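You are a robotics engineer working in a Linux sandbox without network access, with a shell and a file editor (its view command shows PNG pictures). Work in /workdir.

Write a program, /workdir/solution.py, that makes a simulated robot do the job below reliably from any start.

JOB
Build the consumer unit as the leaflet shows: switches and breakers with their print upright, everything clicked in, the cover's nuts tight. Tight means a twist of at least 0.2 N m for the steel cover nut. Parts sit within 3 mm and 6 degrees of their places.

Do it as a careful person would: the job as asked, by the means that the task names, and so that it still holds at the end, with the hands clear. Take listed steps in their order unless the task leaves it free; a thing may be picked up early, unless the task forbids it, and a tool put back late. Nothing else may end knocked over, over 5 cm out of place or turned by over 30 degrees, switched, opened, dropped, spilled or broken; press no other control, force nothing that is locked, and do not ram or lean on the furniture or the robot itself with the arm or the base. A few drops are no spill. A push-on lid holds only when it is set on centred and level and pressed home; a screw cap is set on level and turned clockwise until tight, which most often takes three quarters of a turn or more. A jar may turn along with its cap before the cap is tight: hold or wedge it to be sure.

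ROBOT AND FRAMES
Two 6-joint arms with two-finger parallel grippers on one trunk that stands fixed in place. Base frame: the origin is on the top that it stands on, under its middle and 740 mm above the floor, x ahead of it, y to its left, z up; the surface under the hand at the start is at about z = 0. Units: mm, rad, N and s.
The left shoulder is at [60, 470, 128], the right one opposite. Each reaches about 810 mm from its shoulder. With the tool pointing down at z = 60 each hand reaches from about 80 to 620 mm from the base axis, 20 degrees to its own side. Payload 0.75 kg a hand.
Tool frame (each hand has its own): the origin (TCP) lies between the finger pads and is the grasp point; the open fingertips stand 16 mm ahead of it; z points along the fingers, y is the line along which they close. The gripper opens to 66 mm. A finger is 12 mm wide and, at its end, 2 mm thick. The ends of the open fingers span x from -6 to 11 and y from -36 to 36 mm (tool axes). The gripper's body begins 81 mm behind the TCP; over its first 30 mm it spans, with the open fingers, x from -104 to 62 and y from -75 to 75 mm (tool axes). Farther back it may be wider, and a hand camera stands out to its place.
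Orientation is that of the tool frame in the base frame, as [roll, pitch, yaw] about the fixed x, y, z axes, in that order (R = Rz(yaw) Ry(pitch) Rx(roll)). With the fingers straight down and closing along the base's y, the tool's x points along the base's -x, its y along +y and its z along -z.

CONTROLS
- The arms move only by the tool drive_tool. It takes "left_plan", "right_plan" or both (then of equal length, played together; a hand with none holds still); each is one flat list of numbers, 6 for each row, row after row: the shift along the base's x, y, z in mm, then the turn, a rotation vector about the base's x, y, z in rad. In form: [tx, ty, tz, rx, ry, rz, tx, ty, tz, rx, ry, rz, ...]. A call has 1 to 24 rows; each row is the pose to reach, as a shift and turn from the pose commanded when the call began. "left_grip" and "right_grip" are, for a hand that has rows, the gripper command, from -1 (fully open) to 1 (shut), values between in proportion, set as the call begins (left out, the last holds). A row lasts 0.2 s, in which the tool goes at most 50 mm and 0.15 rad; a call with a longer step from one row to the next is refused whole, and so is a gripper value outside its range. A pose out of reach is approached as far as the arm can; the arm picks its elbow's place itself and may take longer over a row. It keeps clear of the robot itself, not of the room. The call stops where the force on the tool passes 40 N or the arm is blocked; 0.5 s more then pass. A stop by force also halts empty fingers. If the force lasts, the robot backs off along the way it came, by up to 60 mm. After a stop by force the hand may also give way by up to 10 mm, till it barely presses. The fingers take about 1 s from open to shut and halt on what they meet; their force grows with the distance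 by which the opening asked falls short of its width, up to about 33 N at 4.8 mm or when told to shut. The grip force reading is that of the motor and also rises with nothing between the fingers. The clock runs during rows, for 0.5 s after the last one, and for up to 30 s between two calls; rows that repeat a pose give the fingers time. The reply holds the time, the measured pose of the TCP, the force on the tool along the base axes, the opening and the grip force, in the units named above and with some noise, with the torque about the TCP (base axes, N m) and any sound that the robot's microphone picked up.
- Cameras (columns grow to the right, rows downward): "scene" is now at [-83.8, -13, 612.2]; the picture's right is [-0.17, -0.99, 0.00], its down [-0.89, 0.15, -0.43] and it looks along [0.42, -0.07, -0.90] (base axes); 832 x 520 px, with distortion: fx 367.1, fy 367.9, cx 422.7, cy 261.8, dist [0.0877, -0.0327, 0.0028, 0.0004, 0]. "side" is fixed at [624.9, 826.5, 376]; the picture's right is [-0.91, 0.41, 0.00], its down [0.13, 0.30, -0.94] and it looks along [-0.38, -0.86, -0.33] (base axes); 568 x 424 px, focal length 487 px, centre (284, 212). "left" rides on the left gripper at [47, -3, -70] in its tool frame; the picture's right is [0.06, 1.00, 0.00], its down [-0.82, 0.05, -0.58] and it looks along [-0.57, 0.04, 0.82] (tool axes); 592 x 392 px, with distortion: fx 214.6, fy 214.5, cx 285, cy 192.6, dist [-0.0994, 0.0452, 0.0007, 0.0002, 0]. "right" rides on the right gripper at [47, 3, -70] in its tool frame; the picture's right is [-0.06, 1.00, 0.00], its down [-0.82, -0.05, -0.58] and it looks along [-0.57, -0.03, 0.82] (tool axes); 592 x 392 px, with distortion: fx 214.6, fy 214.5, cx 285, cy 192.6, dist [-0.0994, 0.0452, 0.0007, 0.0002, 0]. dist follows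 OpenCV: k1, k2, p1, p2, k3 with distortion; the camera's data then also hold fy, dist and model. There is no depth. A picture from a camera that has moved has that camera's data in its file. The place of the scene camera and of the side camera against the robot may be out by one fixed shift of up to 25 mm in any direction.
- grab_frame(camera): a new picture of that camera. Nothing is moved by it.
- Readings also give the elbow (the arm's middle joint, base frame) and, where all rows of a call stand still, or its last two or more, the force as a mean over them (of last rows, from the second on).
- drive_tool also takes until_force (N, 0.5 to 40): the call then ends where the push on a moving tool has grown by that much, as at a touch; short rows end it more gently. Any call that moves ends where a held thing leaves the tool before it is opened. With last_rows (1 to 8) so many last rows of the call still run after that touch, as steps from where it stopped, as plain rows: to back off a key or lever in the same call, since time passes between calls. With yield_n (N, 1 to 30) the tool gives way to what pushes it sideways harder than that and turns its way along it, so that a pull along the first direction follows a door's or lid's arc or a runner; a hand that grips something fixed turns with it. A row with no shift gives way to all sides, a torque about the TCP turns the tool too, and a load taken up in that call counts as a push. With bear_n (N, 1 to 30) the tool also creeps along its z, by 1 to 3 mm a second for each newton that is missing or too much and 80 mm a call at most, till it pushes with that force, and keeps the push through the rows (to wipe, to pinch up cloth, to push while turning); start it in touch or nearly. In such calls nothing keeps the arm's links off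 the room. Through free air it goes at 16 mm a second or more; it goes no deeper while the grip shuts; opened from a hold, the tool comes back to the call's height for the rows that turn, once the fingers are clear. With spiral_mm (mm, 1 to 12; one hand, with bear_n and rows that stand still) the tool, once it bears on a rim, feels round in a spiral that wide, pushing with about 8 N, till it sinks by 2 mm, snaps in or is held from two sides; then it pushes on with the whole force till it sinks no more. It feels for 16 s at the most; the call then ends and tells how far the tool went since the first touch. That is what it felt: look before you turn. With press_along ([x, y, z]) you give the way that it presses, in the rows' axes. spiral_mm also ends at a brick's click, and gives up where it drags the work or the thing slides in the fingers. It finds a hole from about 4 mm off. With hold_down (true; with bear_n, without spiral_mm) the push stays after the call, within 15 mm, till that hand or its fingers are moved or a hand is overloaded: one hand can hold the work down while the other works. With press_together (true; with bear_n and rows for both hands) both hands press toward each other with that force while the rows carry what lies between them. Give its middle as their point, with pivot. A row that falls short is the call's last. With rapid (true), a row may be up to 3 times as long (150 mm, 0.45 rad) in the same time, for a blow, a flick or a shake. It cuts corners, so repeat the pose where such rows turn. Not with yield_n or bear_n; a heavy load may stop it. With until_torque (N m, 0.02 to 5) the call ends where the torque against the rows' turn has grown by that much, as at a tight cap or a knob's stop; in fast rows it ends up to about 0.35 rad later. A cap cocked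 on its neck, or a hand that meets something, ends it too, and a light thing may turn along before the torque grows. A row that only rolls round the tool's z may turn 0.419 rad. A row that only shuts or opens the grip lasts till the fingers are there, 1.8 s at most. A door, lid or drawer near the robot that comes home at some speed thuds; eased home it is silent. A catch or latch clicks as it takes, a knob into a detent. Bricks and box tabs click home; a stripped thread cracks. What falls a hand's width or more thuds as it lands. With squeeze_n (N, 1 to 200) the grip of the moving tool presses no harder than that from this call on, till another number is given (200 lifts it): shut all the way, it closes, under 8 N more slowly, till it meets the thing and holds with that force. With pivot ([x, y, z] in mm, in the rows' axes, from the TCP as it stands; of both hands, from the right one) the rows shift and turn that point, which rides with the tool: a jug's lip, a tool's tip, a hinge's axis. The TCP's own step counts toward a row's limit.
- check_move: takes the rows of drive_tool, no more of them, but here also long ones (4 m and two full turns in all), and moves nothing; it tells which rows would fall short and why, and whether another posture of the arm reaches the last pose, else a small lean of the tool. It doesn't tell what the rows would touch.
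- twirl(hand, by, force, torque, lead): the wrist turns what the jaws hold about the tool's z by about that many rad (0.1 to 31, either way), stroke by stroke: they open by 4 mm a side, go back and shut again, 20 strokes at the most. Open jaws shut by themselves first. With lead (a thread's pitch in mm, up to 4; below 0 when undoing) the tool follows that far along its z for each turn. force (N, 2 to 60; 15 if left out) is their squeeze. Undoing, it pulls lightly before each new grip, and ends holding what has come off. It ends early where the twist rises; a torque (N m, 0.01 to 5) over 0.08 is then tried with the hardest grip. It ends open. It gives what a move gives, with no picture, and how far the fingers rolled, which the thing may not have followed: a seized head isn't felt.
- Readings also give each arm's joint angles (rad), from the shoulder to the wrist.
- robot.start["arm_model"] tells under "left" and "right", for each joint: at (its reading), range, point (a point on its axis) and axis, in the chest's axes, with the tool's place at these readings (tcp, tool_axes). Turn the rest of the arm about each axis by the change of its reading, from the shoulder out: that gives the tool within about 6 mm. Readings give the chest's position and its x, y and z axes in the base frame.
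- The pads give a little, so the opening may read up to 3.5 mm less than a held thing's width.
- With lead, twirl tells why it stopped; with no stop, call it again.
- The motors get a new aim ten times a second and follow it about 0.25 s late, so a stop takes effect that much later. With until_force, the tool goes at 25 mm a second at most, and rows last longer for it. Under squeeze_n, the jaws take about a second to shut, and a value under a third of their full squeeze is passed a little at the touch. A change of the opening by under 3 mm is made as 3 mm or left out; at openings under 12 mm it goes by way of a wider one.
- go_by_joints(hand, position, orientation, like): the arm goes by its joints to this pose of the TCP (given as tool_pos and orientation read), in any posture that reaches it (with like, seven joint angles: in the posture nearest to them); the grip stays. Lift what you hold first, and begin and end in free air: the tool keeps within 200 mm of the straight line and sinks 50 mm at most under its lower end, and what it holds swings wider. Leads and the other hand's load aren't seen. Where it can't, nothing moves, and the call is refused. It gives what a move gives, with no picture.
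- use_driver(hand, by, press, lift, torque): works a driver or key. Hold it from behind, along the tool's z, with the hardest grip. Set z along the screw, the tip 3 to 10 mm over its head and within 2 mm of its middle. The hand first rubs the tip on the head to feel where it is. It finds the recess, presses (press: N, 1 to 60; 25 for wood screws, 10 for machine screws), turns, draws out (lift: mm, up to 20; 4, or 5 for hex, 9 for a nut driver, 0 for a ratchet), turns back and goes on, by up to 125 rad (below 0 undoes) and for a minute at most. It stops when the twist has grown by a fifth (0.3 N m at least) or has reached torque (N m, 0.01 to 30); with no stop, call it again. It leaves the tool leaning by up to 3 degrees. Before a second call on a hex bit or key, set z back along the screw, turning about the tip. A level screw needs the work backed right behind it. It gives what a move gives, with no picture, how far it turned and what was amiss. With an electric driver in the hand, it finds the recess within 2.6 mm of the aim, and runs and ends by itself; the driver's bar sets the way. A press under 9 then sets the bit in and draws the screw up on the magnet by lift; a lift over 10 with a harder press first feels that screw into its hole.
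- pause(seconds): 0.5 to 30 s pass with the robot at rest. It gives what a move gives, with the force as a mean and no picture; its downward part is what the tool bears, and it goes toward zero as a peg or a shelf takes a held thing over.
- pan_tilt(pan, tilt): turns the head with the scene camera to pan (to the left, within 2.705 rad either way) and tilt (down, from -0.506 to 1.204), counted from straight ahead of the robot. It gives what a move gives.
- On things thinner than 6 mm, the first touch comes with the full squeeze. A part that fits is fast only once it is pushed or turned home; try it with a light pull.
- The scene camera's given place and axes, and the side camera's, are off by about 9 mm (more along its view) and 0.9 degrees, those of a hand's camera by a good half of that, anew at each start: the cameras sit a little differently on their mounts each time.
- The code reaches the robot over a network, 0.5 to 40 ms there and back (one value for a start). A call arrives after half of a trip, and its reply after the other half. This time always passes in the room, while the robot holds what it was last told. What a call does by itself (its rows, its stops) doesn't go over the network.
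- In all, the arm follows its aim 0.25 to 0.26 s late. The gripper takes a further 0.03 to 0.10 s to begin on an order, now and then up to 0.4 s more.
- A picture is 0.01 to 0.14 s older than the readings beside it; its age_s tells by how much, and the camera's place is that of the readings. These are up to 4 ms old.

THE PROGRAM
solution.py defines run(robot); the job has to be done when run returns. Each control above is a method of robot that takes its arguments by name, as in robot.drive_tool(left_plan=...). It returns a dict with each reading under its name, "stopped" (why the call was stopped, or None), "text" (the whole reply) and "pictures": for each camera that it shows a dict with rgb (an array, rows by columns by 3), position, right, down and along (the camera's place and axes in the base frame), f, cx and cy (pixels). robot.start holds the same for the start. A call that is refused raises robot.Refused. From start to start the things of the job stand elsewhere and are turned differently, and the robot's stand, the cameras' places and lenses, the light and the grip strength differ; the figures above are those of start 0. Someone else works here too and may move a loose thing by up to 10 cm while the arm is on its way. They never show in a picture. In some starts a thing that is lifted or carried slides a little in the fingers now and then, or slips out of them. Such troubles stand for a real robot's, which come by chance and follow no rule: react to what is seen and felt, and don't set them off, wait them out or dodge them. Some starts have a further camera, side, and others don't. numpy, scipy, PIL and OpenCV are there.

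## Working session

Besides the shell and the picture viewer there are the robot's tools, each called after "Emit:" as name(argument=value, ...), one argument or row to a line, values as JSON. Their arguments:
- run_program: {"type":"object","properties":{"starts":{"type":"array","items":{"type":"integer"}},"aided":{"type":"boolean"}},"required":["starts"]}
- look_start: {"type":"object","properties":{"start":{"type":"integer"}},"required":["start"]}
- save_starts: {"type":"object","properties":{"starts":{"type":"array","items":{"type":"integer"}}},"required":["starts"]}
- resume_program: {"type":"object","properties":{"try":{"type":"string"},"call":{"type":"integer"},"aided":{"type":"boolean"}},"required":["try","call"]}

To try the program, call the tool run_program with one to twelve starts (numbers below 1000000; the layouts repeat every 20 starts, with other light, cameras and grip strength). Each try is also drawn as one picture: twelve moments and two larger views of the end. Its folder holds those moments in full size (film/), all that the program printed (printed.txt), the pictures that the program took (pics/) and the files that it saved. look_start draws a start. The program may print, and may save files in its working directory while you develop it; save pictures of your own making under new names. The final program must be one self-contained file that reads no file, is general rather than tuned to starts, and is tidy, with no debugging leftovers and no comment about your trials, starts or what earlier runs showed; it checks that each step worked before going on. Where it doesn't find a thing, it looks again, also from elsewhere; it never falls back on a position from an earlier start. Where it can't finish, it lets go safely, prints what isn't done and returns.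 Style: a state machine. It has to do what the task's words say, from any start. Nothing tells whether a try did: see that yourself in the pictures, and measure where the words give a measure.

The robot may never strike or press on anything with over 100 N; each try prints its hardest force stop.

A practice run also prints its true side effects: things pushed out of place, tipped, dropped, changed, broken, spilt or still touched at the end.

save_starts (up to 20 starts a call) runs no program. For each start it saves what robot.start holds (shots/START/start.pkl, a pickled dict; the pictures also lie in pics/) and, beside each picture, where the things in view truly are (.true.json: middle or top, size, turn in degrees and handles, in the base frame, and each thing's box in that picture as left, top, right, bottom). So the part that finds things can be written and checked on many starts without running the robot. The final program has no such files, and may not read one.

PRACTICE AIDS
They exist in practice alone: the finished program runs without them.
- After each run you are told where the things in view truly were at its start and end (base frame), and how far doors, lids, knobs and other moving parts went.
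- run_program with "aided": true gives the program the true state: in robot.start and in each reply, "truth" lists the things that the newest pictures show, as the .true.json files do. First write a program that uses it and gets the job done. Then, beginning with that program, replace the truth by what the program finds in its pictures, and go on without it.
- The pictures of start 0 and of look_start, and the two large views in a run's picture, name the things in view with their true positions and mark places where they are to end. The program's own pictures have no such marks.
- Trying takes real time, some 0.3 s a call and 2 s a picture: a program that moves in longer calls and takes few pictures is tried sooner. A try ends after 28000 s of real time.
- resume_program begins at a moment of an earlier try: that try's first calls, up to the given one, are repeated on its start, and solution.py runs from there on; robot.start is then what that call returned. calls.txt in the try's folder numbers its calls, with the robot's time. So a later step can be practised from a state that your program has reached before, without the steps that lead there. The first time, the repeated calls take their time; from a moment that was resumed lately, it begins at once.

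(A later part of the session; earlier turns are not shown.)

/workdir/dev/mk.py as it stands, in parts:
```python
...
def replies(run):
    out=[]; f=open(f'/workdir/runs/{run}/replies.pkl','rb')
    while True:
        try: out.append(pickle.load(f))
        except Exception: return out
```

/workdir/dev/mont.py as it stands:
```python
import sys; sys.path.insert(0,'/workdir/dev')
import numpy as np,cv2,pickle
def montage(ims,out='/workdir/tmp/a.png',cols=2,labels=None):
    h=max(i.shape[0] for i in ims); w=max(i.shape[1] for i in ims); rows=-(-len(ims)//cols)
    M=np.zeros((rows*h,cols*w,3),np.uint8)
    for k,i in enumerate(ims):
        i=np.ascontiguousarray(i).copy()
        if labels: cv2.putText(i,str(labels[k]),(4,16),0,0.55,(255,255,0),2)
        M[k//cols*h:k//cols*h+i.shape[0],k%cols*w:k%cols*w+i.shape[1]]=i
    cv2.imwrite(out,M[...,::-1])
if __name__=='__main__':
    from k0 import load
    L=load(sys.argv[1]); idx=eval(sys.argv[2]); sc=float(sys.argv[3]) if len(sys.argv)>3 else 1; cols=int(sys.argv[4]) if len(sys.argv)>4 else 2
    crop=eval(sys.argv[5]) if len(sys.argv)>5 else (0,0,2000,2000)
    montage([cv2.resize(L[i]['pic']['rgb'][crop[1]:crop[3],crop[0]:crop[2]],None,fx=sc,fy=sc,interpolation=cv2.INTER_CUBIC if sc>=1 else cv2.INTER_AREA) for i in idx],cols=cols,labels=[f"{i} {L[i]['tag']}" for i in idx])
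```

```bash
cd /workdir; for s in 17 8; do echo "#### $s"; awk '/== choose/{p=1} p' runs/013_start$s/out.txt | grep -v "^   track.*m0.[89]" | cut -c1-170; done
```

```text
#### 17
== choose  #9 t20 
== inspect  #9 t20 earth bar
   adopt #11 earth bar m0.78 c0.67 n107 [ 213.6 -166.9   13.4] err[5.6 2.1 0.4] tilt 108/104
   track #11 cover m1.00 c1.00 n75 [1.9 -0.8 0.1|-0.0 -0.1 0.2] err[ 4.8  1.6 -2.2] tilt 0/0
== plan  #11 t23 earth bar
   -> pick right grip z [0.0 1.0 0.0] w 25 tilt 22 at [ 219.6 -188.4   33.3] tight 11.5 q [ 73.0   4.0 130.0 -31.0  45.0 -25.0]
== pick  #11 t23 earth bar
   track #13 earth ba m0.78 c0.83 n110 [-4.1 -1.7 1.0|0.8 -0.2 -1.2] err[ 4.3  1.9 -1.8] tilt 109/104
   track #16 earth ba m0.75 c0.90 n191 [1.0 1.5 0.5|0.7 -0.2 -0.3] err[ 4.6  1.5 -0.7] tilt 110/104
   align [-1.7 -0.7 1.1|-0.7 0.5 -0.1] -> [-1.7 -0.7 1.1|-0.7 0.5 -0.1] 0 nudges
   track #18 earth ba m0.74 c0.89 n193 [0.3 0.3 -0.0|0.3 -0.1 -0.0] err[ 4.6  1.4 -0.5] tilt 110/104
   align [-0.1 -1.3 -3.3|-0.3 -0.1 -0.2] -> [-0.4 0.6 0.3|-0.7 0.3 -0.2] 1 nudges
   shut 24.1
== plan  #22 t38 earth bar
   -> hand_over right grip z [-0.0 -1.0 -0.0] w 25 tilt 36 at [299.9  -2.4 233.7] tight 15.3 q [64.0 10.0 84.0 -5.0 51.0 46.0]
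== hand_over  #22 t38 earth bar
   track #26 earth ba m0.77 c0.73 n186 [-1.1 -6.1 -0.6|-3.8 1.6 -3.2] err[4.4 1.5 4.0] tilt 66/65
   align [-0.7 1.5 0.4|0.4 0.1 0.2] -> [-0.7 1.5 0.4|0.4 0.1 0.2] 0 nudges
   track #31 earth ba m0.74 c0.73 n292 [-0.0 -0.8 -0.5|-0.1 -0.1 -0.1] err[4.0 1.0 3.3] tilt 65/65
   align [-0.1 -0.4 -4.0|0.2 -0.2 -0.1] -> [0.0 -0.6 -0.7|0.7 0.0 0.2] 1 nudges
   shut 10.8
== plan  #36 t57 earth bar
   -> seat left grip z [ 0.5  0.0 -0.9] w 12 tilt 30 at [483.0 -33.5  36.5] tight 4.9 q [ -44.0   57.0   40.0  -23.0   63.0 -128.0]
== seat  #36 t57 earth bar
   track #41 earth ba m0.79 c0.81 n277 [0.0 0.2 -0.1|0.8 -0.2 0.0] err[ 4.3  2.6 -0.2] tilt 1/1
   align [2.0 -2.5 1.5|0.8 -0.6 -0.3] -> [-0.1 -0.4 0.1|0.9 0.0 0.5] 1 nudges
   track #43 earth ba m0.76 c0.81 n264 [-0.0 0.1 -0.0|0.4 0.0 0.0] err[ 4.7  3.7 -0.7] tilt 1/1
   align [0.0 -0.4 0.1|1.3 -0.0 0.5] -> [-0.4 -1.1 -0.3|0.7 0.5 0.7] 6 nudges
   track #50 earth ba m0.77 c0.81 n269 [-0.0 0.0 -0.0|0.1 0.0 0.1] err[ 4.1  3.0 -1.1] tilt 1/0
   align [-0.4 -1.0 -0.4|0.8 0.5 0.8] -> [-0.1 0.2 0.3|1.3 0.2 0.6] 6 nudges
   lower [1.1 -0.5 5.1|0.1 -0.5 -0.5] read [ 4.8 -2.5  5.8]
   track #60 earth ba m0.76 c0.80 n268 [-0.0 0.1 0.0|-0.0 0.0 -0.0] err[ 5.1  3.6 -1.0] tilt 0/1
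   align [-1.0 0.7 1.9|-0.1 0.2 -0.0] -> [0.6 -0.4 0.8|-0.1 -0.3 -0.3] 3 nudges
   track #64 earth ba m0.76 c0.78 n266 [-0.0 0.0 0.0|-0.1 0.1 -0.0] err[4.0 3.2 0.1] tilt 0/1
   align [0.4 -0.2 0.8|-0.2 -0.2 -0.3] -> [0.4 -0.2 0.8|-0.2 -0.2 -0.3] 0 nudges
   lower [0.4 0.6 1.5|0.1 -0.2 -0.0] read [ 5.8 -5.7  1.5]
== press  #66 t94 earth bar
   !! #67 drive_tool  ['heard: snap']
   bear [ -0.0  -0.0 -18.0] read [ 5.2 -6.3 11.4] |14| moved [-0.7  0.4 -1.2] 
   bear [-0.0 -0.0 -2.0] read [-6.4  4.8  0.9] |8| moved [0.1 0.0 0.1] 
== release  #68 t96 earth bar
== check  #70 t101 earth bar
   LOST  #71 earth ba m0.67 c0.69 n162 [0.0 0.0 0.0|0.0 0.0 0.0] err[ 6.1  2.6 -0.1] tilt 0/0
   seated [-0.2 0.7 0.0|-0.0 -0.0 -0.0] TRUE in base [55.0 57.0  4.3] tilt 0 yaw -90.0 base [421.0, 9.0, 52.0] -90.0
== choose  #71 t101 
== inspect  #71 t101 neutral bar
   adopt #74 neutral bar m0.79 c0.87 n108 [231.4 124.7  21.3] err[5.4 0.7 6.3] tilt 87/90
== plan  #74 t107 neutral bar
   -> pick right grip z [-0.5  0.9  0.0] w 25 tilt 21 at [222.6  94.1  41.4] tight 15.9 q [74.0 38.0 71.0 -1.0 50.0 -6.0]
== pick  #74 t107 neutral bar
   align [-2.3 0.7 -4.0|0.3 1.7 0.4] -> [0.4 0.3 1.8|0.6 1.1 -0.3] 1 nudges
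   track #83 neutral  m0.78 c0.89 n114 [1.2 -0.7 -0.1|0.5 0.1 0.7] err[3.8 2.5 3.6] tilt 88/90
   align [1.0 0.9 -4.0|0.3 0.7 -0.5] -> [-0.3 0.1 0.7|0.6 0.1 0.1] 1 nudges
   shut 23.8
== plan  #87 t129 neutral bar
   -> hand_over right grip z [ 0.4 -0.9  0.2] w 25 tilt 43 at [308.4 -21.8 189.6] tight 9.3 q [  52.0    9.0   97.0   35.0   42.0 -111.0]
== hand_over  #87 t129 neutral bar
   LOST  #89 neutral  m0.80 c0.45 n82 [0.0 0.0 0.0|0.0 0.0 0.0] err[ 2.8 -0.9 -0.4] tilt 66/67
   LOST  #89 neutral  m0.81 c0.45 n84 [0.0 0.0 0.0|0.0 0.0 0.0] err[ 2.8 -0.9 -0.4] tilt 66/67
Setback: the neutral bar has left the fingers
   !! #92 drive_tool  ['heard: thud']
== choose  #93 t141 
== inspect  #93 t141 blanking module
   adopt #96 blanking module m0.94 c0.97 n123 [ 505.9 -197.0   17.6] err[ 3.9 -1.0 -0.4] tilt 90/90
== plan  #96 t145 blanking module
   -> pick right grip z [ 1.0  0.0 -0.3] w 44.8 tilt 15 at [ 475.5 -190.4   32.6] tight 6.8 q [  38.0   29.0   87.0  -14.0   55.0 -123.0]
== pick  #96 t145 blanking module
   align [0.3 1.2 -0.1|0.3 -0.4 -0.1] -> [0.3 1.2 -0.1|0.3 -0.4 -0.1] 0 nudges
   align [-0.4 1.0 -2.2|0.2 -0.2 0.2] -> [-0.9 0.9 1.2|0.1 -0.2 -0.0] 2 nudges
   shut 43.9
== plan  #108 t161 blanking module
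   -> set_down right grip z [-1.0 -0.0 -0.3] w 44.8 tilt 75 at [167.4 -11.5  65.0] tight 8.2 q [  55.0   28.0  119.0  101.0   64.0 -145.0]
== set_down  #108 t161 blanking module
   align [-2.4 1.0 8.4|0.5 0.9 0.4] -> [-2.9 1.7 7.9|0.9 0.9 0.6] 3 nudges
   LOST  #118 blanking m0.36 c0.37 n44 [0.0 0.0 0.0|0.0 0.0 0.0] err[ 25.4 -20.9  24.1] tilt 0/90
== inspect  #118 t180 blanking module
   adopt #122 blanking module m0.92 c0.93 n103 [135.4  27.7   8.6] err[ 0.4  1.7 -0.4] tilt 90/90
   adopt #122 neutral bar m0.89 c0.91 n84 [276.7 -11.2  15.0] err[1.7 1.8 0.0] tilt 90/90
   adopt #122 nut m0.91 c0.93 n35 [198.5  27.3   5.3] 
== choose  #122 t190 
== inspect  #122 t190 blanking module
   adopt #124 blanking module m0.83 c0.93 n97 [136.3  28.6   8.6] err[ 1.3  2.6 -0.4] tilt 90/90
== plan  #124 t193 blanking module
   -> pick left grip z [0.9 0.5 0.0] w 44 tilt 30 at [127.0   3.0  23.7] tight 6.0 q [-71.0  24.0 103.0 -39.0  44.0  87.0]
== pick  #124 t193 blanking module
   align [-0.3 -0.5 0.1|-0.2 -0.1 0.2] -> [-0.3 -0.5 0.1|-0.2 -0.1 0.2] 0 nudges
   LOST  #131 blanking m0.60 c0.89 n120 [0.0 0.0 0.0|0.0 0.0 0.0] err[ 2.1  8.4 -0.2] tilt 90/90
Setback: the blanking module is not where it was
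== choose  #134 t208 
== inspect  #134 t208 grommet
== choose  #138 t215 
== inspect  #138 t215 grommet
   adopt #140 grommet m0.81 c0.94 n46 [450.5 404.7  19.4] err[ 0.5  2.7 -0.6] tilt 0/0
   LOST  #140 blue bre m0.79 c0.44 n154 [0.0 0.0 0.0|0.0 0.0 0.0] err[1.8 1.5 0.0] tilt 0/0
   track #140 green br m0.74 c0.73 n64 [0.2 -0.8 0.6|-0.5 0.1 -0.1] err[2.6 1.6 0.1] tilt 0/0
== plan  #140 t218 grommet
   -> pick left grip z [ 0.0  0.0 -1.0] w 28 tilt 0 at [454.1 403.0  35.9] tight 6.0 q [-10.0  17.0 105.0   0.0  57.0  39.0]
== pick  #140 t218 grommet
   track #145 grommet m0.74 c0.96 n71 [0.1 -0.6 -0.1|0.2 0.4 0.7] err[ 2.9  2.5 -0.7] tilt 0/0
   align [0.5 -0.0 0.7|0.0 -0.6 0.7] -> [0.5 -0.0 0.7|0.0 -0.6 0.7] 0 nudges
   track #147 grommet m0.74 c0.95 n79 [-0.3 0.1 -0.3|-0.0 -0.1 -0.2] err[ 2.7  2.5 -0.8] tilt 0/0
   align [0.9 0.1 -3.0|0.0 0.2 -0.2] -> [0.4 -0.7 0.2|0.3 0.2 0.1] 1 nudges
   shut 26.6
   track #151 grommet m0.79 c0.96 n63 [0.3 -0.1 -0.1|1.9 0.5 -0.7] err[ 2.7  2.1 -0.9] tilt 2/1
== plan  #151 t231 grommet
   -> seat left grip z [ 0.0 -0.0 -1.0] w 28 tilt 2 at [372.3 118.3  40.1] tight 4.4 q [-48.0  29.0  85.0  -2.0  67.0  91.0]
== seat  #151 t231 grommet
   align [-0.3 0.5 3.1|-0.4 -0.4 -0.2] -> [0.2 -0.5 0.1|-0.7 -0.4 0.5] 2 nudges
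   lower [0.2 -0.6 1.0|0.0 -0.1 0.0] read [ 0.0 -0.2  5.6]
== press  #159 t243 grommet
   bear [ -0.0  -0.0 -18.0] read [-0.1 -0.6 15.9] |16| moved [-0.1  0.1 -0.2] 
   bear [ -0.0  -0.0 -25.0] read [ 2.0 -4.4 25.2] |26| moved [-0.0 -0.0 -0.2] 
   !! #162 drive_tool  ['heard: snap']
   bear [ -0.0  -0.0 -30.0] read [ 3.1 -2.9 29.3] |30| moved [-0.2 -0.4 -0.8] 
   bear [-0.0 -0.0 -2.0] read [-1.8  0.4  4.9] |5| moved [0.0 0.0 0.1] 
== release  #163 t247 grommet
== check  #165 t251 grommet
   seated [-0.1 -1.1 -2.0|1.6 1.8 -1.2] TRUE in base [-108.0  -52.0    5.5] tilt 0 yaw -27.0 base [421.0, 9.0, 52.0] -90.0
== choose  #166 t251 
== finish  #166 t251 grommet
END cpu 21
#### 8
== choose  #9 t23 
== inspect  #9 t23 neutral bar
   adopt #12 neutral bar m0.92 c0.80 n125 [247.0 143.6  14.9] err[11.0  0.6 -0.1] tilt 90/90
== plan  #12 t30 neutral bar
   -> pick right grip z [-0.3  1.0  0.0] w 25 tilt 15 at [236.1 115.9  31.0] tight 4.5 q [74.0 49.0 52.0 -2.0 64.0  5.0]
== pick  #12 t30 neutral bar
   align [-2.3 -0.6 -0.1|-0.2 -0.7 -0.2] -> [-2.3 -0.6 -0.1|-0.2 -0.7 -0.2] 0 nudges
   align [-2.3 -0.7 -4.2|0.0 -0.6 -0.2] -> [-1.2 -0.4 -0.2|-0.1 -0.7 -0.1] 6 nudges
   shut 23.8
== plan  #29 t55 neutral bar
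   -> hand_over right grip z [ 0.3 -1.0  0.0] w 25 tilt 53 at [262.2  -9.7 210.5] tight 14.9 q [  50.0   12.0   93.0   56.0   60.0 -138.0]
== hand_over  #29 t55 neutral bar
   track #34 neutral  m0.75 c0.65 n233 [2.4 1.1 2.9|0.8 1.1 1.9] err[7.4 1.3 1.7] tilt 54/53
   track #37 neutral  m0.78 c0.68 n273 [-0.2 -0.1 0.6|-0.1 -0.1 0.0] err[7.9 2.1 2.1] tilt 53/53
   align [0.9 -3.6 2.1|0.4 0.1 -0.2] -> [0.3 0.1 -1.0|-0.4 0.3 -0.0] 1 nudges
   track #40 neutral  m0.77 c0.67 n296 [-0.3 -0.0 0.1|0.2 -0.2 0.0] err[8.1 1.7 2.1] tilt 54/53
   align [-0.1 1.4 -3.4|-0.2 0.4 -0.2] -> [0.6 0.7 -0.5|-0.1 0.0 -0.3] 1 nudges
   shut 11.0
   track #45 neutral  m0.78 c0.69 n299 [0.1 0.0 0.4|0.2 -0.5 -0.1] err[7.6 1.5 2.3] tilt 54/53
== plan  #45 t78 neutral bar
   -> seat left grip z [-0.3 -0.0 -1.0] w 12 tilt 15 at [469.9  32.4  37.7] tight 5.1 q [ -43.0   49.0   50.0  -12.0   71.0 -128.0]
== seat  #45 t78 neutral bar
   LOST  #51 neutral  m0.69 c0.67 n256 [0.0 0.0 0.0|0.0 0.0 0.0] err[ 8.9  3.5 -0.8] tilt 0/1
   LOST  #51 neutral  m0.70 c0.68 n259 [0.0 0.0 0.0|0.0 0.0 0.0] err[ 8.9  3.5 -0.8] tilt 0/1
   LOST  #53 neutral  m0.72 c0.68 n265 [0.0 0.0 0.0|0.0 0.0 0.0] err[8.7 2.3 2.0] tilt 0/1
   LOST  #53 neutral  m0.72 c0.68 n267 [0.0 0.0 0.0|0.0 0.0 0.0] err[8.7 2.3 2.0] tilt 0/1
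   LOST  #53 base m0.71 c0.59 n341 [0.0 0.0 0.0|0.0 0.0 0.0] err[11.1  1.0 -0.4] tilt 0/0
Setback: the base is not where it was
== choose  #57 t105 
== inspect  #57 t105 yellow breaker
   adopt #60 yellow breaker m0.97 c0.89 n198 [372.0 266.5  46.1] err[10.0  3.5  0.1] tilt 1/0
== plan  #60 t110 yellow breaker
   -> pick left grip z [ 0.3  0.0 -1.0] w 44.8 tilt 15 at [372.1 272.8  76.1] tight 25.0 q [ -25.0    5.0  115.0  -17.0   55.0 -103.0]
== pick  #60 t110 yellow breaker
   align [-1.2 0.7 0.2|-0.3 -0.1 -0.1] -> [-1.2 0.7 0.2|-0.3 -0.1 -0.1] 0 nudges
   align [-0.1 -0.0 -2.4|-0.5 -0.0 0.0] -> [-0.8 0.0 0.9|-0.9 -0.0 -0.2] 1 nudges
   shut 44.3
== plan  #71 t122 yellow breaker
   -> seat left grip z [ 0.3 -0.0 -1.0] w 44.8 tilt 17 at [413.2  -3.0  94.7] tight 30.0 q [ -49.0   43.0   52.0  -12.0   73.0 -135.0]
== seat  #71 t122 yellow breaker
   align [3.8 1.8 1.9|-0.0 1.1 -0.2] -> [0.7 -0.1 0.4|0.7 0.5 0.0] 6 nudges
   align [0.2 0.2 0.3|0.7 0.7 -0.1] -> [0.2 0.2 0.3|0.7 0.7 -0.1] 0 nudges
   lower [0.5 0.1 1.5|0.1 -0.2 -0.2] read [ 1.7 -2.2  2.7]
== press  #84 t140 yellow breaker
   !! #85 drive_tool  ['heard: snap']
   bear [ -0.0  -0.0 -18.0] read [-2.2  1.2 15.2] |15| moved [-0.5  1.2 -3.2] 
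   bear [-0.0 -0.0 -2.0] read [-3.5  3.2  3.3] |6| moved [-0.1 -0.2 -0.0] 
== release  #86 t142 yellow breaker
== check  #88 t145 yellow breaker
   seated [-0.9 -0.1 -0.7|0.8 1.2 0.3] TRUE in base [-18.0  -0.6  19.0] tilt 0 yaw -92.0 base [402.0, -28.0, 52.0] -92.0
== choose  #89 t145 
== inspect  #89 t145 yellow breaker
   adopt #92 yellow breaker m0.96 c0.83 n195 [368.6 165.9  46.0] err[10.6  2.9  0.0] tilt 0/0
== plan  #92 t148 yellow breaker
   -> pick left grip z [ 0.5  0.0 -0.9] w 44.8 tilt 30 at [368.9 175.5  75.5] tight 9.5 q [-32.0  11.0 112.0 -37.0  47.0 -96.0]
== pick  #92 t148 yellow breaker
   align [-0.4 -0.0 -0.1|-0.0 0.3 0.0] -> [-0.4 -0.0 -0.1|-0.0 0.3 0.0] 0 nudges
   align [0.8 0.7 -3.0|-0.3 0.2 0.1] -> [-0.4 0.6 -0.5|-0.5 0.1 -0.1] 1 nudges
   shut 44.3
== plan  #103 t162 yellow breaker
   -> seat left grip z [ 0.5 -0.0 -0.9] w 44.8 tilt 30 at [412.7 -16.9  96.0] tight 6.1 q [ -47.0   38.0   63.0  -24.0   59.0 -127.0]
== seat  #103 t162 yellow breaker
   track #107 yellow b m0.78 c0.81 n147 [-0.0 0.1 -0.5|0.1 -0.2 -0.1] err[ 9.8  1.4 -1.1] tilt 1/0
   align [4.0 0.7 -2.3|-0.3 1.0 0.2] -> [1.8 -3.1 -0.3|0.8 0.8 0.3] 6 nudges
   track #114 yellow b m0.75 c0.78 n129 [-0.1 -0.2 -0.6|-0.0 0.1 0.2] err[ 9.7  1.4 -1.5] tilt 1/0
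   align [1.3 -3.1 -1.7|0.8 1.3 0.3] -> [1.1 -1.7 0.8|1.2 1.3 0.3] 6 nudges
   lower [1.5 -0.0 2.3|0.2 -0.2 -0.2] read [ 3.3 -3.8  5.5]
== press  #122 t185 yellow breaker
   bear [ -0.0  -0.0 -18.0] read [-0.3 -3.5 13.9] |14| moved [-0.1  0.4 -0.2] 
   bear [ -0.0  -0.0 -25.0] read [  6.1 -10.9  20.4] |24| moved [ 0.0 -0.0 -0.2] 
   bear [ -0.0  -0.0 -30.0] read [ 1.3 -6.8 21.8] |23| moved [ 0.1  0.2 -0.0] 
   bear [ -0.0  -0.0 -34.0] read [ 1.6 -5.5 24.7] |25| moved [ 0.0  0.2 -0.1] 
   bear [-0.0 -0.0 -2.0] read [ 5.4 -4.8  5.9] |9| moved [-0.1 -0.6  0.3] 
== release  #127 t190 yellow breaker
== check  #129 t194 yellow breaker
   seated [-0.6 -0.1 0.3|0.8 1.2 -0.2] TRUE in base [ 0.0 -0.0 20.0] tilt 0 yaw -92.0 base [402.0, -28.0, 52.0] -92.0
== choose  #130 t194 
== inspect  #130 t194 blue breaker
   adopt #133 blue breaker m0.96 c0.82 n188 [370.2 216.2  46.0] err[10.2  3.2  0.0] tilt 0/0
== plan  #133 t197 blue breaker
   -> pick left grip z [ 0.5  0.0 -0.9] w 44.8 tilt 30 at [370.6 225.9  75.5] tight 9.5 q [-25.0   7.0 117.0 -38.0  49.0 -89.0]
== pick  #133 t197 blue breaker
   align [-0.4 -0.4 0.1|0.0 0.2 0.1] -> [-0.4 -0.4 0.1|0.0 0.2 0.1] 0 nudges
   align [0.6 0.0 -2.9|-0.0 0.0 0.3] -> [-0.2 -0.5 0.6|-0.3 0.2 -0.2] 2 nudges
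   shut 44.3
== plan  #145 t212 blue breaker
   -> seat left grip z [ 0.5 -0.0 -0.9] w 44.8 tilt 29 at [411.8 -35.4  96.3] tight 6.2 q [ -49.0   42.0   56.0  -23.0   62.0 -130.0]
== seat  #145 t212 blue breaker
   align [4.1 1.7 0.9|-0.0 1.0 0.1] -> [-0.2 0.2 -0.0|0.8 1.4 0.2] 6 nudges
   align [-0.5 -0.3 -0.2|0.9 1.7 -0.1] -> [-0.9 -1.6 0.5|0.5 1.9 0.1] 6 nudges
   lower [-0.0 0.2 0.6|0.1 0.2 -0.0] read [ 7.2 -7.8  1.0]
== press  #164 t236 blue breaker
   bear [ -0.0  -0.0 -18.0] read [ 1.2 -5.5 16.0] |17| moved [-0.0  0.4 -1.7] 
   bear [ -0.0  -0.0 -25.0] read [  8.8 -12.9  22.6] |27| moved [-0.0  0.2 -0.1] 
   bear [ -0.0  -0.0 -30.0] read [ 5.0 -9.3 25.6] |28| moved [ 0.0  0.1 -0.0] 
   bear [ -0.0  -0.0 -34.0] read [ 11.5 -15.9  30.2] |36| moved [ 0.0  0.2 -0.2] 
   bear [-0.0 -0.0 -2.0] read [ 5.5 -5.9  5.2] |10| moved [-0.2 -0.7  0.3] 
== release  #169 t242 blue breaker
== check  #171 t244 blue breaker
   seated [-0.9 -0.6 -0.0|0.7 1.3 -0.3] TRUE in base [18.0 -0.4 20.0] tilt 0 yaw -92.0 base [402.0, -28.0, 52.0] -92.0
== choose  #172 t244 
== finish  #172 t244 blue breaker
END cpu 19
```

```bash
cd /workdir; for s in 1 12 19; do echo "#### $s"; awk '/== choose/{p=1} p' runs/013_start$s/out.txt | cut -c1-220 | head -75; done
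```

```text
#### 1
== choose  #9 t21 
== inspect  #9 t21 cover
   adopt #11 cover m0.96 c0.99 n440 [ 327.0 -442.9   42.0] err[-1.0 -6.9 -1.0] tilt 1/0
== plan  #11 t24 cover
   -> pick right grip z [ 0.0  0.0 -1.0] w 12 tilt 1 at [ 293.4 -402.6   79.4] tight 30.0 q [ 17.0 -14.0 135.0  -1.0  59.0 -26.0]
== pick  #11 t24 cover
   track #13 cover m0.94 c1.00 n494 [1.0 3.6 0.6|-0.0 -0.2 0.3] err[-4.9 -3.6 -0.9] tilt 0/0
   track #16 cover m0.92 c1.00 n449 [0.4 0.0 0.2|-0.1 -0.0 0.1] err[-4.7 -3.2 -0.8] tilt 0/0
   align [-0.1 0.5 1.3|-0.2 0.2 0.3] -> [-0.1 0.5 1.3|-0.2 0.2 0.3] 0 nudges
   track #18 cover m0.87 c1.00 n405 [-0.3 -0.1 0.1|-0.0 0.0 -0.0] err[-5.0 -3.5 -0.7] tilt 0/0
   align [-0.3 -0.1 -3.5|-0.1 0.0 0.1] -> [-0.3 -0.1 -1.0|-0.3 0.5 0.1] 1 nudges
   shut 11.4
   track #22 cover m0.83 c1.00 n296 [0.0 -0.5 0.6|-0.6 -0.0 -0.1] err[-4.6 -3.2  0.4] tilt 0/0
== plan  #22 t37 cover
Setback: no way was found to move the cover
   !! #25 drive_tool  ['heard: thud']
== choose  #26 t44 
== inspect  #26 t44 nut
   adopt #29 nut m0.99 c0.90 n43 [ 213.8 -121.7    9.2] 
   track #29 base m0.92 c0.95 n456 [1.1 0.2 -0.4|-0.3 0.2 0.1] err[ 1.0 -4.6 -0.5] tilt 0/0
   track #29 earth ba m0.84 c0.95 n125 [-2.3 10.6 6.6|-7.7 1.2 -7.2] err[-2.9 -0.8 -3.7] tilt 95/90
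== plan  #29 t49 nut
   -> pick right grip z [-0.3  0.0 -1.0] w 26.2 tilt 7 at [ 212.7 -123.6   24.7] tight 1.5 q [ 70.0  15.0 112.0  -9.0  53.0 159.0]
== pick  #29 t49 nut
   track #32 nut m0.96 c0.98 n51 [2.2 -10.8 0.4|-11.2 -5.5 -11.4] 
== plan  #32 t57 nut
Setback: no way was found to move the nut
== choose  #35 t64 
== inspect  #35 t64 nut
   adopt #38 nut m0.90 c0.96 n49 [ 214.7 -123.7    8.0] 
   track #38 base m0.74 c0.98 n523 [2.0 3.2 -0.1|0.7 0.1 -0.9] err[ 1.0 -4.7 -0.5] tilt 0/0
   track #38 earth ba m0.77 c0.92 n106 [-1.7 -2.4 1.6|0.6 0.2 -1.2] err[-3.1 -0.4 -5.5] tilt 96/90
== plan  #38 t67 nut
   -> pick right grip z [ 0.0  0.0 -1.0] w 26.2 tilt 13 at [ 211.7 -122.5   25.4] tight 2.1 q [ 70.0  22.0 102.0  -7.0  68.0   4.0]
== pick  #38 t67 nut
   track #41 nut m0.95 c0.99 n45 [1.4 1.3 4.3|5.8 -0.1 -1.1] 
   track #44 nut m0.85 c0.94 n71 [-0.9 1.4 2.9|1.1 4.3 -3.0] 
   align [0.4 2.8 2.3|4.1 1.5 -3.2] -> [-0.7 0.1 -0.8|0.8 0.2 -0.0] 1 nudges
   track #47 nut m0.82 c0.92 n71 [-0.2 0.1 0.4|0.4 0.8 -1.2] 
   align [-0.2 0.8 -2.4|0.8 0.3 -1.2] -> [-0.0 1.1 0.0|-0.0 0.7 0.0] 1 nudges
   shut 24.4
   track #51 nut m0.89 c0.93 n56 [-0.1 0.3 0.4|-0.1 1.1 0.5] 
== plan  #51 t87 nut
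   -> seat right grip z [ 0.0 -0.0 -1.0] w 26.2 tilt 1 at [ 407.1 -184.7   95.5] tight 12.1 q [40.0 21.0 86.0 -1.0 73.0  7.0]
== seat  #51 t87 nut
   track #53 nut m0.90 c0.97 n55 [0.0 0.1 -0.3|0.0 -0.4 -0.6] 
   track #53 base m0.92 c0.94 n375 [-0.3 -2.9 -0.5|-0.6 -0.4 0.6] err[ 2.0 -2.4 -0.5] tilt 0/0
   track #55 nut m0.88 c0.95 n55 [0.0 -0.0 0.1|-0.4 -0.4 0.4] 
   track #55 base m0.94 c0.93 n388 [-0.3 -0.2 -0.2|-0.2 -0.1 0.1] err[ 2.1 -2.3 -0.5] tilt 0/0
   align [0.0 -1.4 1.5|-0.7 -0.6 0.2] -> [-0.6 0.4 -0.1|-0.4 -0.5 1.0] 1 nudges
   lower [-0.8 -0.4 8.3|0.3 -0.1 -0.1] read [ 0.9  0.4 15.4]
   TWIRL t167 ['fingers rolled: 2.496', 'strokes: 5'] [  3.5  -0.2 -14.2] 66.0 [1.0 0.9 1.3]
   !! #63 twirl the arm has no room for the strokes []
   TWIRL t203 ['fingers rolled: 0.052', 'strokes: 3', 'stopped: the arm has no room for the strokes'] [-2.8  0.7 -1.7] 21.8 [6.1 5.0 1.4]
   TWIRL t270 ['fingers rolled: 0.262', 'strokes: 3'] [  1.6  -0.6 -16.5] 66.0 [-0.3  0.5  2.3]
   TWIRL t341 ['fingers rolled: 1.047', 'strokes: 3'] [ -1.3   0.4 -14.4] 66.0 [ 0.2 -0.3  2.4]
   TWIRL t411 ['fingers rolled: 0.052', 'strokes: 3'] [ -8.6  11.5 -15.0] 65.5 [-3.0  0.7  0.2]
   TWIRL t477 ['fingers rolled: 0.017', 'strokes: 2'] [ 2.2  0.4 -0.3] 65.8 [-1.4 -0.5  1.1]
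== release  #72 t477 nut
   !! #74 drive_tool stopped in row 5 (right hand): the held thing left the tool; the commanded pose is now the measured one []
Setback: the right arm stopped: stopped in row 5 (right hand): the held thing left the tool; the commanded pose is now the measured one
== choose  #77 t487 
== finish  #77 t487 nut
END cpu 14
#### 12
== choose  #9 t22 
== inspect  #9 t22 grommet
   adopt #11 grommet m0.83 c0.92 n54 [290.8  18.0  19.4] err[-3.2  1.0 -0.6] tilt 180/0
   track #11 base m0.95 c0.98 n480 [0.5 -0.4 -0.3|0.2 -0.0 -0.0] err[-2.2 -0.4 -0.5] tilt 0/0
   track #11 busbar m0.93 c0.77 n103 [-2.1 -2.5 4.1|-12.0 2.1 0.8] err[-3.4 -1.8 -1.0] tilt 12/7
   LOST  #11 neutral  m0.64 c0.51 n142 [0.0 0.0 0.0|0.0 0.0 0.0] err[-0.9 -0.3 -5.9] tilt 103/93
== plan  #11 t24 grommet
   -> pick right grip z [-0.7  0.0  0.7] w 28 tilt 45 at [283.0  19.6  29.8] tight 4.1 q [ 81.0  47.0  66.0 -46.0  79.0 111.0]
== pick  #11 t24 grommet
   track #13 grommet m0.80 c0.95 n51 [2.0 1.0 1.4|0.4 -1.1 -4.0] err[-2.3 -0.7 -0.5] tilt 180/0
   LOST  #16 grommet m0.66 c0.95 n55 [0.0 0.0 0.0|0.0 0.0 0.0] err[-2.3 -0.7 -0.5] tilt 180/0
Setback: the grommet is not where it was
== choose  #19 t39 
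== inspect  #19 t39 busbar
   adopt #23 busbar m0.99 c0.91 n202 [198.1 -30.1  14.6] err[-1.9 -2.1 -0.4] tilt 9/7
   track #23 neutral  m0.81 c0.87 n167 [-1.0 4.3 0.5|0.0 -0.0 0.3] err[-1.7 -1.9 -2.0] tilt 103/93
== plan  #23 t44 busbar
   -> pick left grip z [ 0.0  0.0 -1.0] w 12 tilt 9 at [198.5 -29.4  29.6] tight 12.3 q [-77.0  36.0  75.0   9.0  66.0 -79.0]
== pick  #23 t44 busbar
   track #26 busbar m0.99 c0.92 n254 [0.1 -0.8 -0.2|1.9 0.3 0.0] err[-2.0 -1.9 -0.6] tilt 8/7
   track #29 busbar m0.96 c0.91 n281 [-0.9 0.4 -0.0|-0.2 0.2 -0.0] err[-2.6 -1.3 -0.3] tilt 8/7
   align [-1.7 0.3 -0.4|-0.2 -0.3 -0.0] -> [-1.7 0.3 -0.4|-0.2 -0.3 -0.0] 0 nudges
   track #31 busbar m0.98 c0.93 n297 [0.2 -0.3 -0.1|-0.7 0.1 0.0] err[-2.6 -1.5 -0.3] tilt 8/7
   align [0.0 -0.0 -2.9|-0.6 -0.2 0.1] -> [-0.2 -0.8 -0.9|0.0 -0.4 -0.1] 2 nudges
   shut 10.8
   track #36 busbar m0.93 c0.83 n249 [-0.3 0.1 0.3|0.5 0.3 0.1] err[-3.4 -1.6 -0.2] tilt 8/7
== plan  #36 t66 busbar
   -> seat left grip z [ 0.0 -0.0 -1.0] w 12 tilt 1 at [372.5  49.8  34.9] tight 5.4 q [ -54.0   40.0   67.0    1.0   73.0 -143.0]
== seat  #36 t66 busbar
   track #38 busbar m0.95 c0.66 n252 [-0.0 0.0 -0.1|0.2 -0.3 -0.0] err[-4.9 -1.4  1.0] tilt 1/1
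   track #38 base m0.95 c0.95 n444 [-0.3 -0.8 1.2|-0.3 -0.0 0.1] err[-2.2 -0.7 -0.5] tilt 0/0
   track #40 busbar m0.95 c0.70 n252 [0.0 0.0 -0.0|0.2 0.2 -0.0] err[-4.3 -1.0  0.0] tilt 0/1
   track #40 base m0.93 c0.87 n457 [-0.4 -1.0 -0.1|0.4 0.2 0.0] err[-2.6 -0.7 -0.5] tilt 0/0
   align [-0.5 -1.1 2.8|0.6 0.2 0.0] -> [0.1 0.0 -0.2|1.1 -0.0 -0.0] 1 nudges
   lower [0.2 -0.1 1.7|-0.1 -0.1 -0.1] read [-1.3  0.9  1.6]
== press  #43 t77 busbar
   bear [ -0.0  -0.0 -18.0] read [-1.9  2.6 14.7] |15| moved [ 0.0  0.2 -1.2] 
   bear [ -0.0  -0.0 -25.0] read [ 2.0 -2.4 25.4] |26| moved [ 0.0 -0.0 -0.1] 
   bear [ -0.0  -0.0 -30.0] read [ 6.9 -8.4 32.3] |34| moved [ 0.1 -0.0  0.0] 
   bear [ -0.0  -0.0 -34.0] read [ 4.6 -6.6 35.4] |36| moved [ 0.0 -0.0 -0.1] 
   bear [-0.0 -0.0 -2.0] read [-1.2  2.5  1.8] |3| moved [-0.1 -0.1  0.3] 
== release  #48 t83 busbar
== check  #50 t86 busbar
   track #51 base m0.93 c0.86 n448 [0.4 0.2 0.0|-0.1 -0.1 0.2] err[-2.3 -0.9 -0.5] tilt 0/0
   track #51 busbar m0.88 c0.90 n221 [0.5 0.8 -1.3|3.3 -0.8 -0.1] err[-3.6 -1.7 -0.9] tilt 3/0
   seated [-0.2 -0.5 -1.2|-3.3 0.8 0.0] TRUE in base [ 14.7 -40.7   4.0] tilt 0 yaw -91.0 base [417.0, 63.0, 52.0] -91.0
== choose  #51 t86 
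== inspect  #51 t86 cover
   adopt #54 cover m0.96 c0.98 n450 [ 330.7 -342.2   41.9] err[-4.3 -2.2 -0.1] tilt 5/6
== plan  #54 t94 cover
   -> pick right grip z [-0.5  0.0 -0.9] w 12 tilt 30 at [ 326.0 -398.2   73.5] tight 30.0 q [  5.0  10.0 114.0  14.0  83.0  13.0]
== pick  #54 t94 cover
   track #56 cover m0.96 c0.98 n469 [0.8 0.5 -0.3|-0.0 -0.1 -0.0] err[-5.2 -2.1 -0.1] tilt 5/6
   track #59 cover m0.95 c0.98 n479 [0.2 -0.3 -0.0|-0.0 -0.0 0.0] err[-5.2 -1.9 -0.2] tilt 6/6
   align [-0.9 -0.9 1.2|-0.0 -0.1 0.4] -> [-0.9 -0.9 1.2|-0.0 -0.1 0.4] 0 nudges
   track #61 cover m0.92 c0.98 n455 [0.2 0.0 -0.0|0.0 -0.0 0.0] err[-5.3 -1.8 -0.1] tilt 6/6
   align [-0.6 -0.2 -4.0|-0.1 -0.3 0.1] -> [-0.2 -0.5 0.5|-0.4 -0.2 0.2] 1 nudges
   shut 11.5
   track #65 cover m0.88 c0.99 n378 [0.7 0.3 -0.2|0.3 -0.4 0.5] err[-5.3 -1.7 -0.4] tilt 5/5
== plan  #65 t107 cover
Setback: no way was found to move the cover
   !! #68 drive_tool  ['heard: thud']
== choose  #69 t114 
== finish  #69 t114 cover
END cpu 14
#### 19
== choose  #9 t21 
== inspect  #9 t21 main switch
   adopt #12 trip switch m0.89 c0.96 n158 [286.4 365.9  23.4] err[ 87.4 122.9  -1.6] tilt 89/92
   track #12 blue bre m0.93 c0.74 n152 [-1.2 4.1 -2.3|0.2 0.8 -1.3] err[ 2.8  1.5 -0.0] tilt 0/0
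   track #12 green br m0.93 c0.90 n139 [0.1 1.0 -0.3|0.1 0.4 -0.2] err[3.7 0.7 0.0] tilt 0/0
== choose  #12 t27 
== inspect  #12 t27 trip switch
   adopt #14 trip switch m0.85 c0.92 n176 [201.4 241.6  23.1] err[ 2.4 -1.4 -1.9] tilt 93/92
   track #14 busbar m0.91 c0.81 n136 [-0.9 0.5 0.5|0.1 0.3 0.5] err[ 3.7 -0.1 -0.0] tilt 0/0
== choose  #14 t29 
== search  #14 t29 trip switch
== choose  #18 t34 
== search  #18 t34 trip switch
== choose  #51 t80 
== search  #51 t80 trip switch
== choose  #55 t85 
== search  #55 t85 trip switch
== choose  #89 t134 
== search  #89 t134 trip switch
== choose  #93 t139 
== search  #93 t139 trip switch
== choose  #126 t185 
== search  #126 t185 trip switch
== choose  #130 t190 
== search  #130 t190 trip switch
== choose  #164 t238 
== search  #164 t238 trip switch
== choose  #168 t243 
== search  #168 t243 trip switch
== finish  #201 t289 trip switch
END cpu 12
```

```bash
cd /workdir
ls runs/002_start1/pics | head -30; ls runs/013_start1 runs/013_start1/pics; tail -25 runs/013_start1/calls.txt | cut -c1-200; python3 - <<'E'
import sys; sys.path.insert(0,'/workdir/dev')
import mk
R=mk.replies('013_start1')
for n,a,r in R:
    if n=='twirl': print(a, r['text'].replace('\n',' | ')[:900]); print()
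E
```

```text
000_left.json
000_left.png
000_right.json
000_right.png
000_scene.json
000_scene.png
000_side.json
000_side.png
001_scene.json
001_scene.png
003_right.json
003_right.png
006_right.json
006_right.png
009_right.json
009_right.png
runs/013_start1:
calls.txt
dev_hooks.py
dev_x_stage.py
film
film.png
out.txt
pics
printed.txt
replies.pkl
solution.py
src.py

runs/013_start1/pics:
000_left.json
000_left.png
000_right.json
000_right.png
000_scene.json
000_scene.png
000_side.json
000_side.png
005_scene.json
005_scene.png
008_left.json
008_left.png
012_right.json
012_right.png
014_right.json
014_right.png
017_right.json
017_right.png
020_right.json
020_right.png
022_right.json
022_right.png
027_right.json
027_right.png
028_scene.json
028_scene.png
035_right.json
035_right.png
039_right.json
039_right.png
040_scene.json
040_scene.png
046_right.json
046_right.png
050_right.json
050_right.png
054_right.json
054_right.png
057_right.json
057_right.png
062_right.json
062_right.png
064_right.json
064_right.png
066_right.json
066_right.png
076_right.json
076_right.png
079_right.json
079_right.png
082_right.json
082_right.png
085_right.json
085_right.png
088_right.json
088_right.png
091_right.json
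091_right.png
094_scene.json
094_scene.png
56 91.8 s drive_tool
57 93.7 s drive_tool
58 95.2 s drive_tool
59 96.8 s drive_tool
60 98.5 s drive_tool
61 166.8 s twirl
62 166.8 s grab_frame
63 203.4 s twirl
64 203.4 s grab_frame
65 269.7 s twirl
66 269.7 s grab_frame
67 341.4 s twirl
68 341.4 s grab_frame
69 410.7 s twirl
70 410.7 s grab_frame
71 477.2 s twirl
72 477.2 s grab_frame
73 479.0 s drive_tool
74 480.9 s drive_tool
75 480.9 s grab_frame
76 484.1 s drive_tool
77 486.6 s drive_tool
78 488.1 s drive_tool
79 492.3 s drive_tool
80 493.4 s drive_tool
{'hand': 'right', 'by': 25, 'force': 15, 'torque': 0.3, 'lead': 1.0} t: 166.8 | left_tool_pos: [291.6, 469.0, 231.8] | left_orientation: [-3.115, -0.028, 3.086] | left_force: [-0.1, 0.0, 0.4] | left_mean force: [0.4, -0.13, -0.04] | left_ft_torque: [-0.01, 0.03, 0.02] | left_gripper_width: 66.0 | left_grasp_force: 0.0 | left_joint angles: [-0.016, -0.401, 0.0, 1.958, 0.024, 1.614, -0.073] | left_elbow: [-2.0, 469.1, 427.1] | right_tool_pos: [407.7, -179.9, 89.8] | right_orientation: [-3.128, 0.012, 0.766] | right_force: [1.0, 0.9, 1.3] | right_mean force: [0.08, 0.43, 1.21] | right_ft_torque: [-0.02, 0.11, 0.04] | right_gripper_width: 66.0 | right_grasp_force: 0.0 | right_joint angles: [0.689, 0.394, 0.0, 1.491, 0.012, 1.271, 3.06] | right_elbow: [190.9, -362.2, 382.0] | chest position: [0.0, -0.1, 128.2] | chest axes: [[1.0, 0.0, 0.0], [0.0, 1.0, 0.0], [0.0, 0.0, 1.0]] | head pan, tilt: [0.0, 0.998] | fingers rolled: 2.496 | strokes: 5

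{'hand': 'right', 'by': 25, 'force': 15, 'torque': 0.3, 'lead': 1.0} t: 203.4 | left_tool_pos: [291.6, 469.0, 231.9] | left_orientation: [-3.115, -0.028, 3.084] | left_force: [0.1, -0.2, 0.7] | left_ft_torque: [0.0, 0.01, 0.03] | left_gripper_width: 66.0 | left_grasp_force: 0.0 | left_joint angles: [-0.016, -0.401, 0.0, 1.958, 0.024, 1.614, -0.073] | left_elbow: [-2.0, 469.1, 427.1] | right_tool_pos: [404.9, -179.2, 88.1] | right_orientation: [-3.105, 0.016, 0.754] | right_force: [6.1, 5.0, 1.4] | right_ft_torque: [-0.13, 0.01, 0.0] | right_gripper_width: 21.8 | right_grasp_force: 12.6 | right_joint angles: [0.684, 0.393, 0.0, 1.499, 0.037, 1.267, 3.06] | right_elbow: [191.9, -362.8, 382.0] | chest position: [0.0, -0.1, 128.2] | chest axes: [[1.0, 0.0, 0.0], [0.0, 1.0, 0.0], [0.0, 0.0, 1.0]] | head pan, tilt: [0.0, 0.998] | fingers rolled: 0.052 | strokes: 3 | stopped: the arm has no room for the strokes

{'hand': 'right', 'by': 25, 'force': 15, 'torque': 0.3, 'lead': 1.0} t: 269.7 | left_tool_pos: [291.6, 469.0, 231.9] | left_orientation: [-3.115, -0.028, 3.084] | left_force: [-0.8, 0.1, 0.4] | left_mean force: [-0.11, -0.03, -0.05] | left_ft_torque: [0.03, 0.0, 0.01] | left_gripper_width: 66.0 | left_grasp_force: 0.1 | left_joint angles: [-0.016, -0.401, 0.0, 1.958, 0.024, 1.614, -0.073] | left_elbow: [-3.0, 469.0, 427.0] | right_tool_pos: [406.6, -179.8, 71.6] | right_orientation: [-3.094, 0.024, 0.745] | right_force: [-0.3, 0.5, 2.3] | right_mean force: [-0.68, -0.04, 1.84] | right_ft_torque: [-0.02, 0.09, 0.1] | right_gripper_width: 66.0 | right_grasp_force: 0.0 | right_joint angles: [0.677, 0.421, 0.0, 1.513, 0.049, 1.234, 3.056] | right_elbow: [198.0, -358.9, 378.2] | chest position: [0.0, -0.1, 128.2] | chest axes: [[1.0, 0.0, 0.0], [0.0, 1.0, 0.0], [0.0, 0.0, 1.0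]] | head pan, tilt: [0.0, 0.998] | fingers rolled: 0.262 | strokes: 3

{'hand': 'right', 'by': 25, 'force': 15, 'torque': 0.3, 'lead': 1.0} t: 341.4 | left_tool_pos: [291.6, 469.0, 231.9] | left_orientation: [-3.115, -0.028, 3.084] | left_force: [0.4, 0.1, -0.4] | left_mean force: [-0.11, 0.15, -0.24] | left_ft_torque: [-0.03, 0.04, -0.01] | left_gripper_width: 66.0 | left_grasp_force: 0.1 | left_joint angles: [-0.016, -0.401, 0.0, 1.958, 0.024, 1.614, -0.073] | left_elbow: [-3.0, 469.0, 427.0] | right_tool_pos: [405.3, -179.4, 57.2] | right_orientation: [-3.088, 0.03, 0.742] | right_force: [0.2, -0.3, 2.4] | right_mean force: [-0.43, 0.05, 2.09] | right_ft_torque: [0.0, 0.07, 0.12] | right_gripper_width: 66.0 | right_grasp_force: 0.2 | right_joint angles: [0.677, 0.44, 0.0, 1.534, 0.056, 1.201, 3.056] | right_elbow: [202.2, -356.0, 374.0] | chest position: [0.0, -0.1, 128.2] | chest axes: [[1.0, 0.0, 0.0], [0.0, 1.0, 0.0], [0.0, 0.0, 1.0]] | head pan, tilt: [0.0, 0.998] | fingers rolled: 1.047 | strokes: 3

{'hand': 'right', 'by': 25, 'force': 15, 'torque': 0.3, 'lead': 1.0} t: 410.7 | left_tool_pos: [291.6, 469.0, 231.9] | left_orientation: [-3.115, -0.028, 3.084] | left_force: [0.4, 0.4, 0.0] | left_mean force: [-0.08, -0.15, 0.2] | left_ft_torque: [0.03, 0.01, 0.01] | left_gripper_width: 66.0 | left_grasp_force: 0.1 | left_joint angles: [-0.016, -0.401, 0.0, 1.958, 0.024, 1.614, -0.073] | left_elbow: [-3.0, 469.0, 427.0] | right_tool_pos: [396.6, -168.0, 42.2] | right_orientation: [-3.068, 0.049, 0.759] | right_force: [-3.0, 0.7, 0.2] | right_mean force: [-3.05, 0.78, 0.9] | right_ft_torque: [0.19, -0.11, -0.04] | right_gripper_width: 65.5 | right_grasp_force: 0.1 | right_joint angles: [0.7, 0.476, 0.0, 1.529, 0.075, 1.19, 3.054] | right_elbow: [206.0, -347.0, 366.9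] | chest position: [0.0, -0.1, 128.2] | chest axes: [[1.0, 0.0, 0.0], [0.0, 1.0, 0.0], [0.0, 0.0, 1.0]] | head pan, tilt: [0.0, 0.998] | fingers rolled: 0.052 | strokes: 3

{'hand': 'right', 'by': 25, 'force': 15, 'torque': 0.3, 'lead': 1.0} t: 477.2 | left_tool_pos: [291.6, 469.0, 231.9] | left_orientation: [-3.115, -0.028, 3.084] | left_force: [-0.5, -0.1, -0.6] | left_mean force: [-0.02, -0.05, 0.05] | left_ft_torque: [0.0, 0.01, 0.02] | left_gripper_width: 66.0 | left_grasp_force: 0.1 | left_joint angles: [-0.016, -0.401, 0.0, 1.958, 0.024, 1.614, -0.073] | left_elbow: [-3.0, 469.0, 427.0] | right_tool_pos: [398.8, -167.6, 41.9] | right_orientation: [-3.07, 0.065, 0.759] | right_force: [-1.4, -0.5, 1.1] | right_mean force: [-1.48, -0.16, 1.27] | right_ft_torque: [0.0, 0.01, 0.11] | right_gripper_width: 65.8 | right_grasp_force: 0.1 | right_joint angles: [0.7, 0.492, 0.0, 1.504, 0.072, 1.215, 3.056] | right_elbow: [209.1, -345.1, 364.1] | chest position: [0.0, -0.1, 128.2] | chest axes: [[1.0, 0.0, 0.0], [0.0, 1.0, 0.0], [0.0, 0.0, 1.0]] | head pan, tilt: [0.0, 0.998] | fingers rolled: 0.017 | strokes: 2
```

View /workdir/runs/013_start1/film.png

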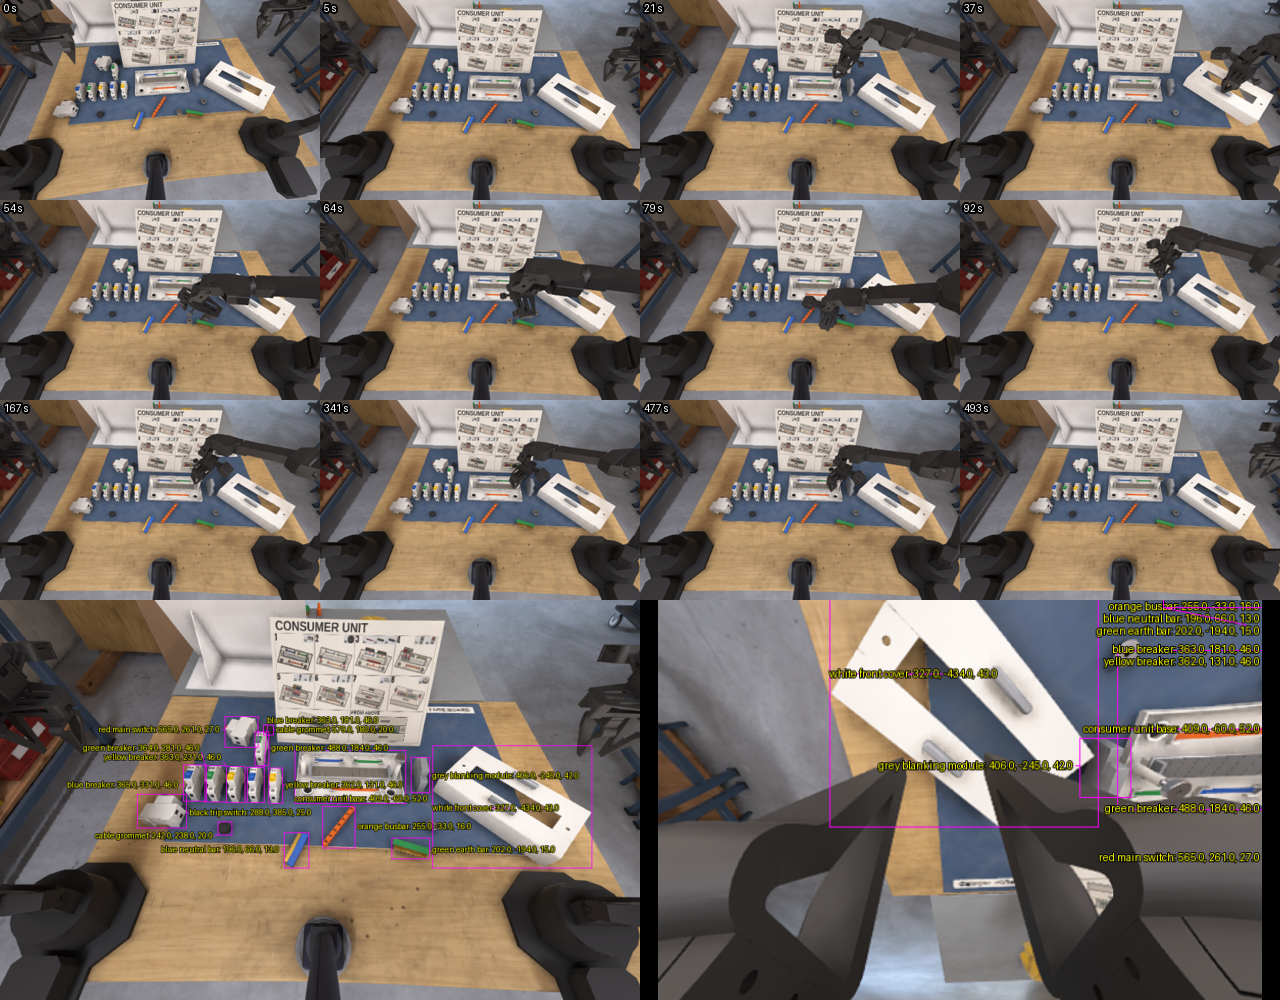

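```bash
cd /workdir; python3 - <<'E'
import sys; sys.path.insert(0,'/workdir/dev')
import cv2,numpy as np
from mont import montage
ims=[cv2.resize(cv2.imread(f'runs/013_start1/pics/{n}_right.png')[60:330,130:460,::-1],None,fx=1.6,fy=1.6,interpolation=cv2.INTER_CUBIC) for n in ('062','064','066','076','079','082')]
montage(ims,cols=3,labels=list('abcdef'),out='/workdir/tmp/a.png')
ims=[cv2.imread(f'runs/002_start1/pics/{n}_right.png')[...,::-1] for n in ('003','006','009')]
montage([cv2.resize(i,None,fx=1.3,fy=1.3,interpolation=cv2.INTER_CUBIC) for i in ims],cols=2,labels=list('abc'),out='/workdir/tmp/b.png')
E
```

```text
(no output)
```

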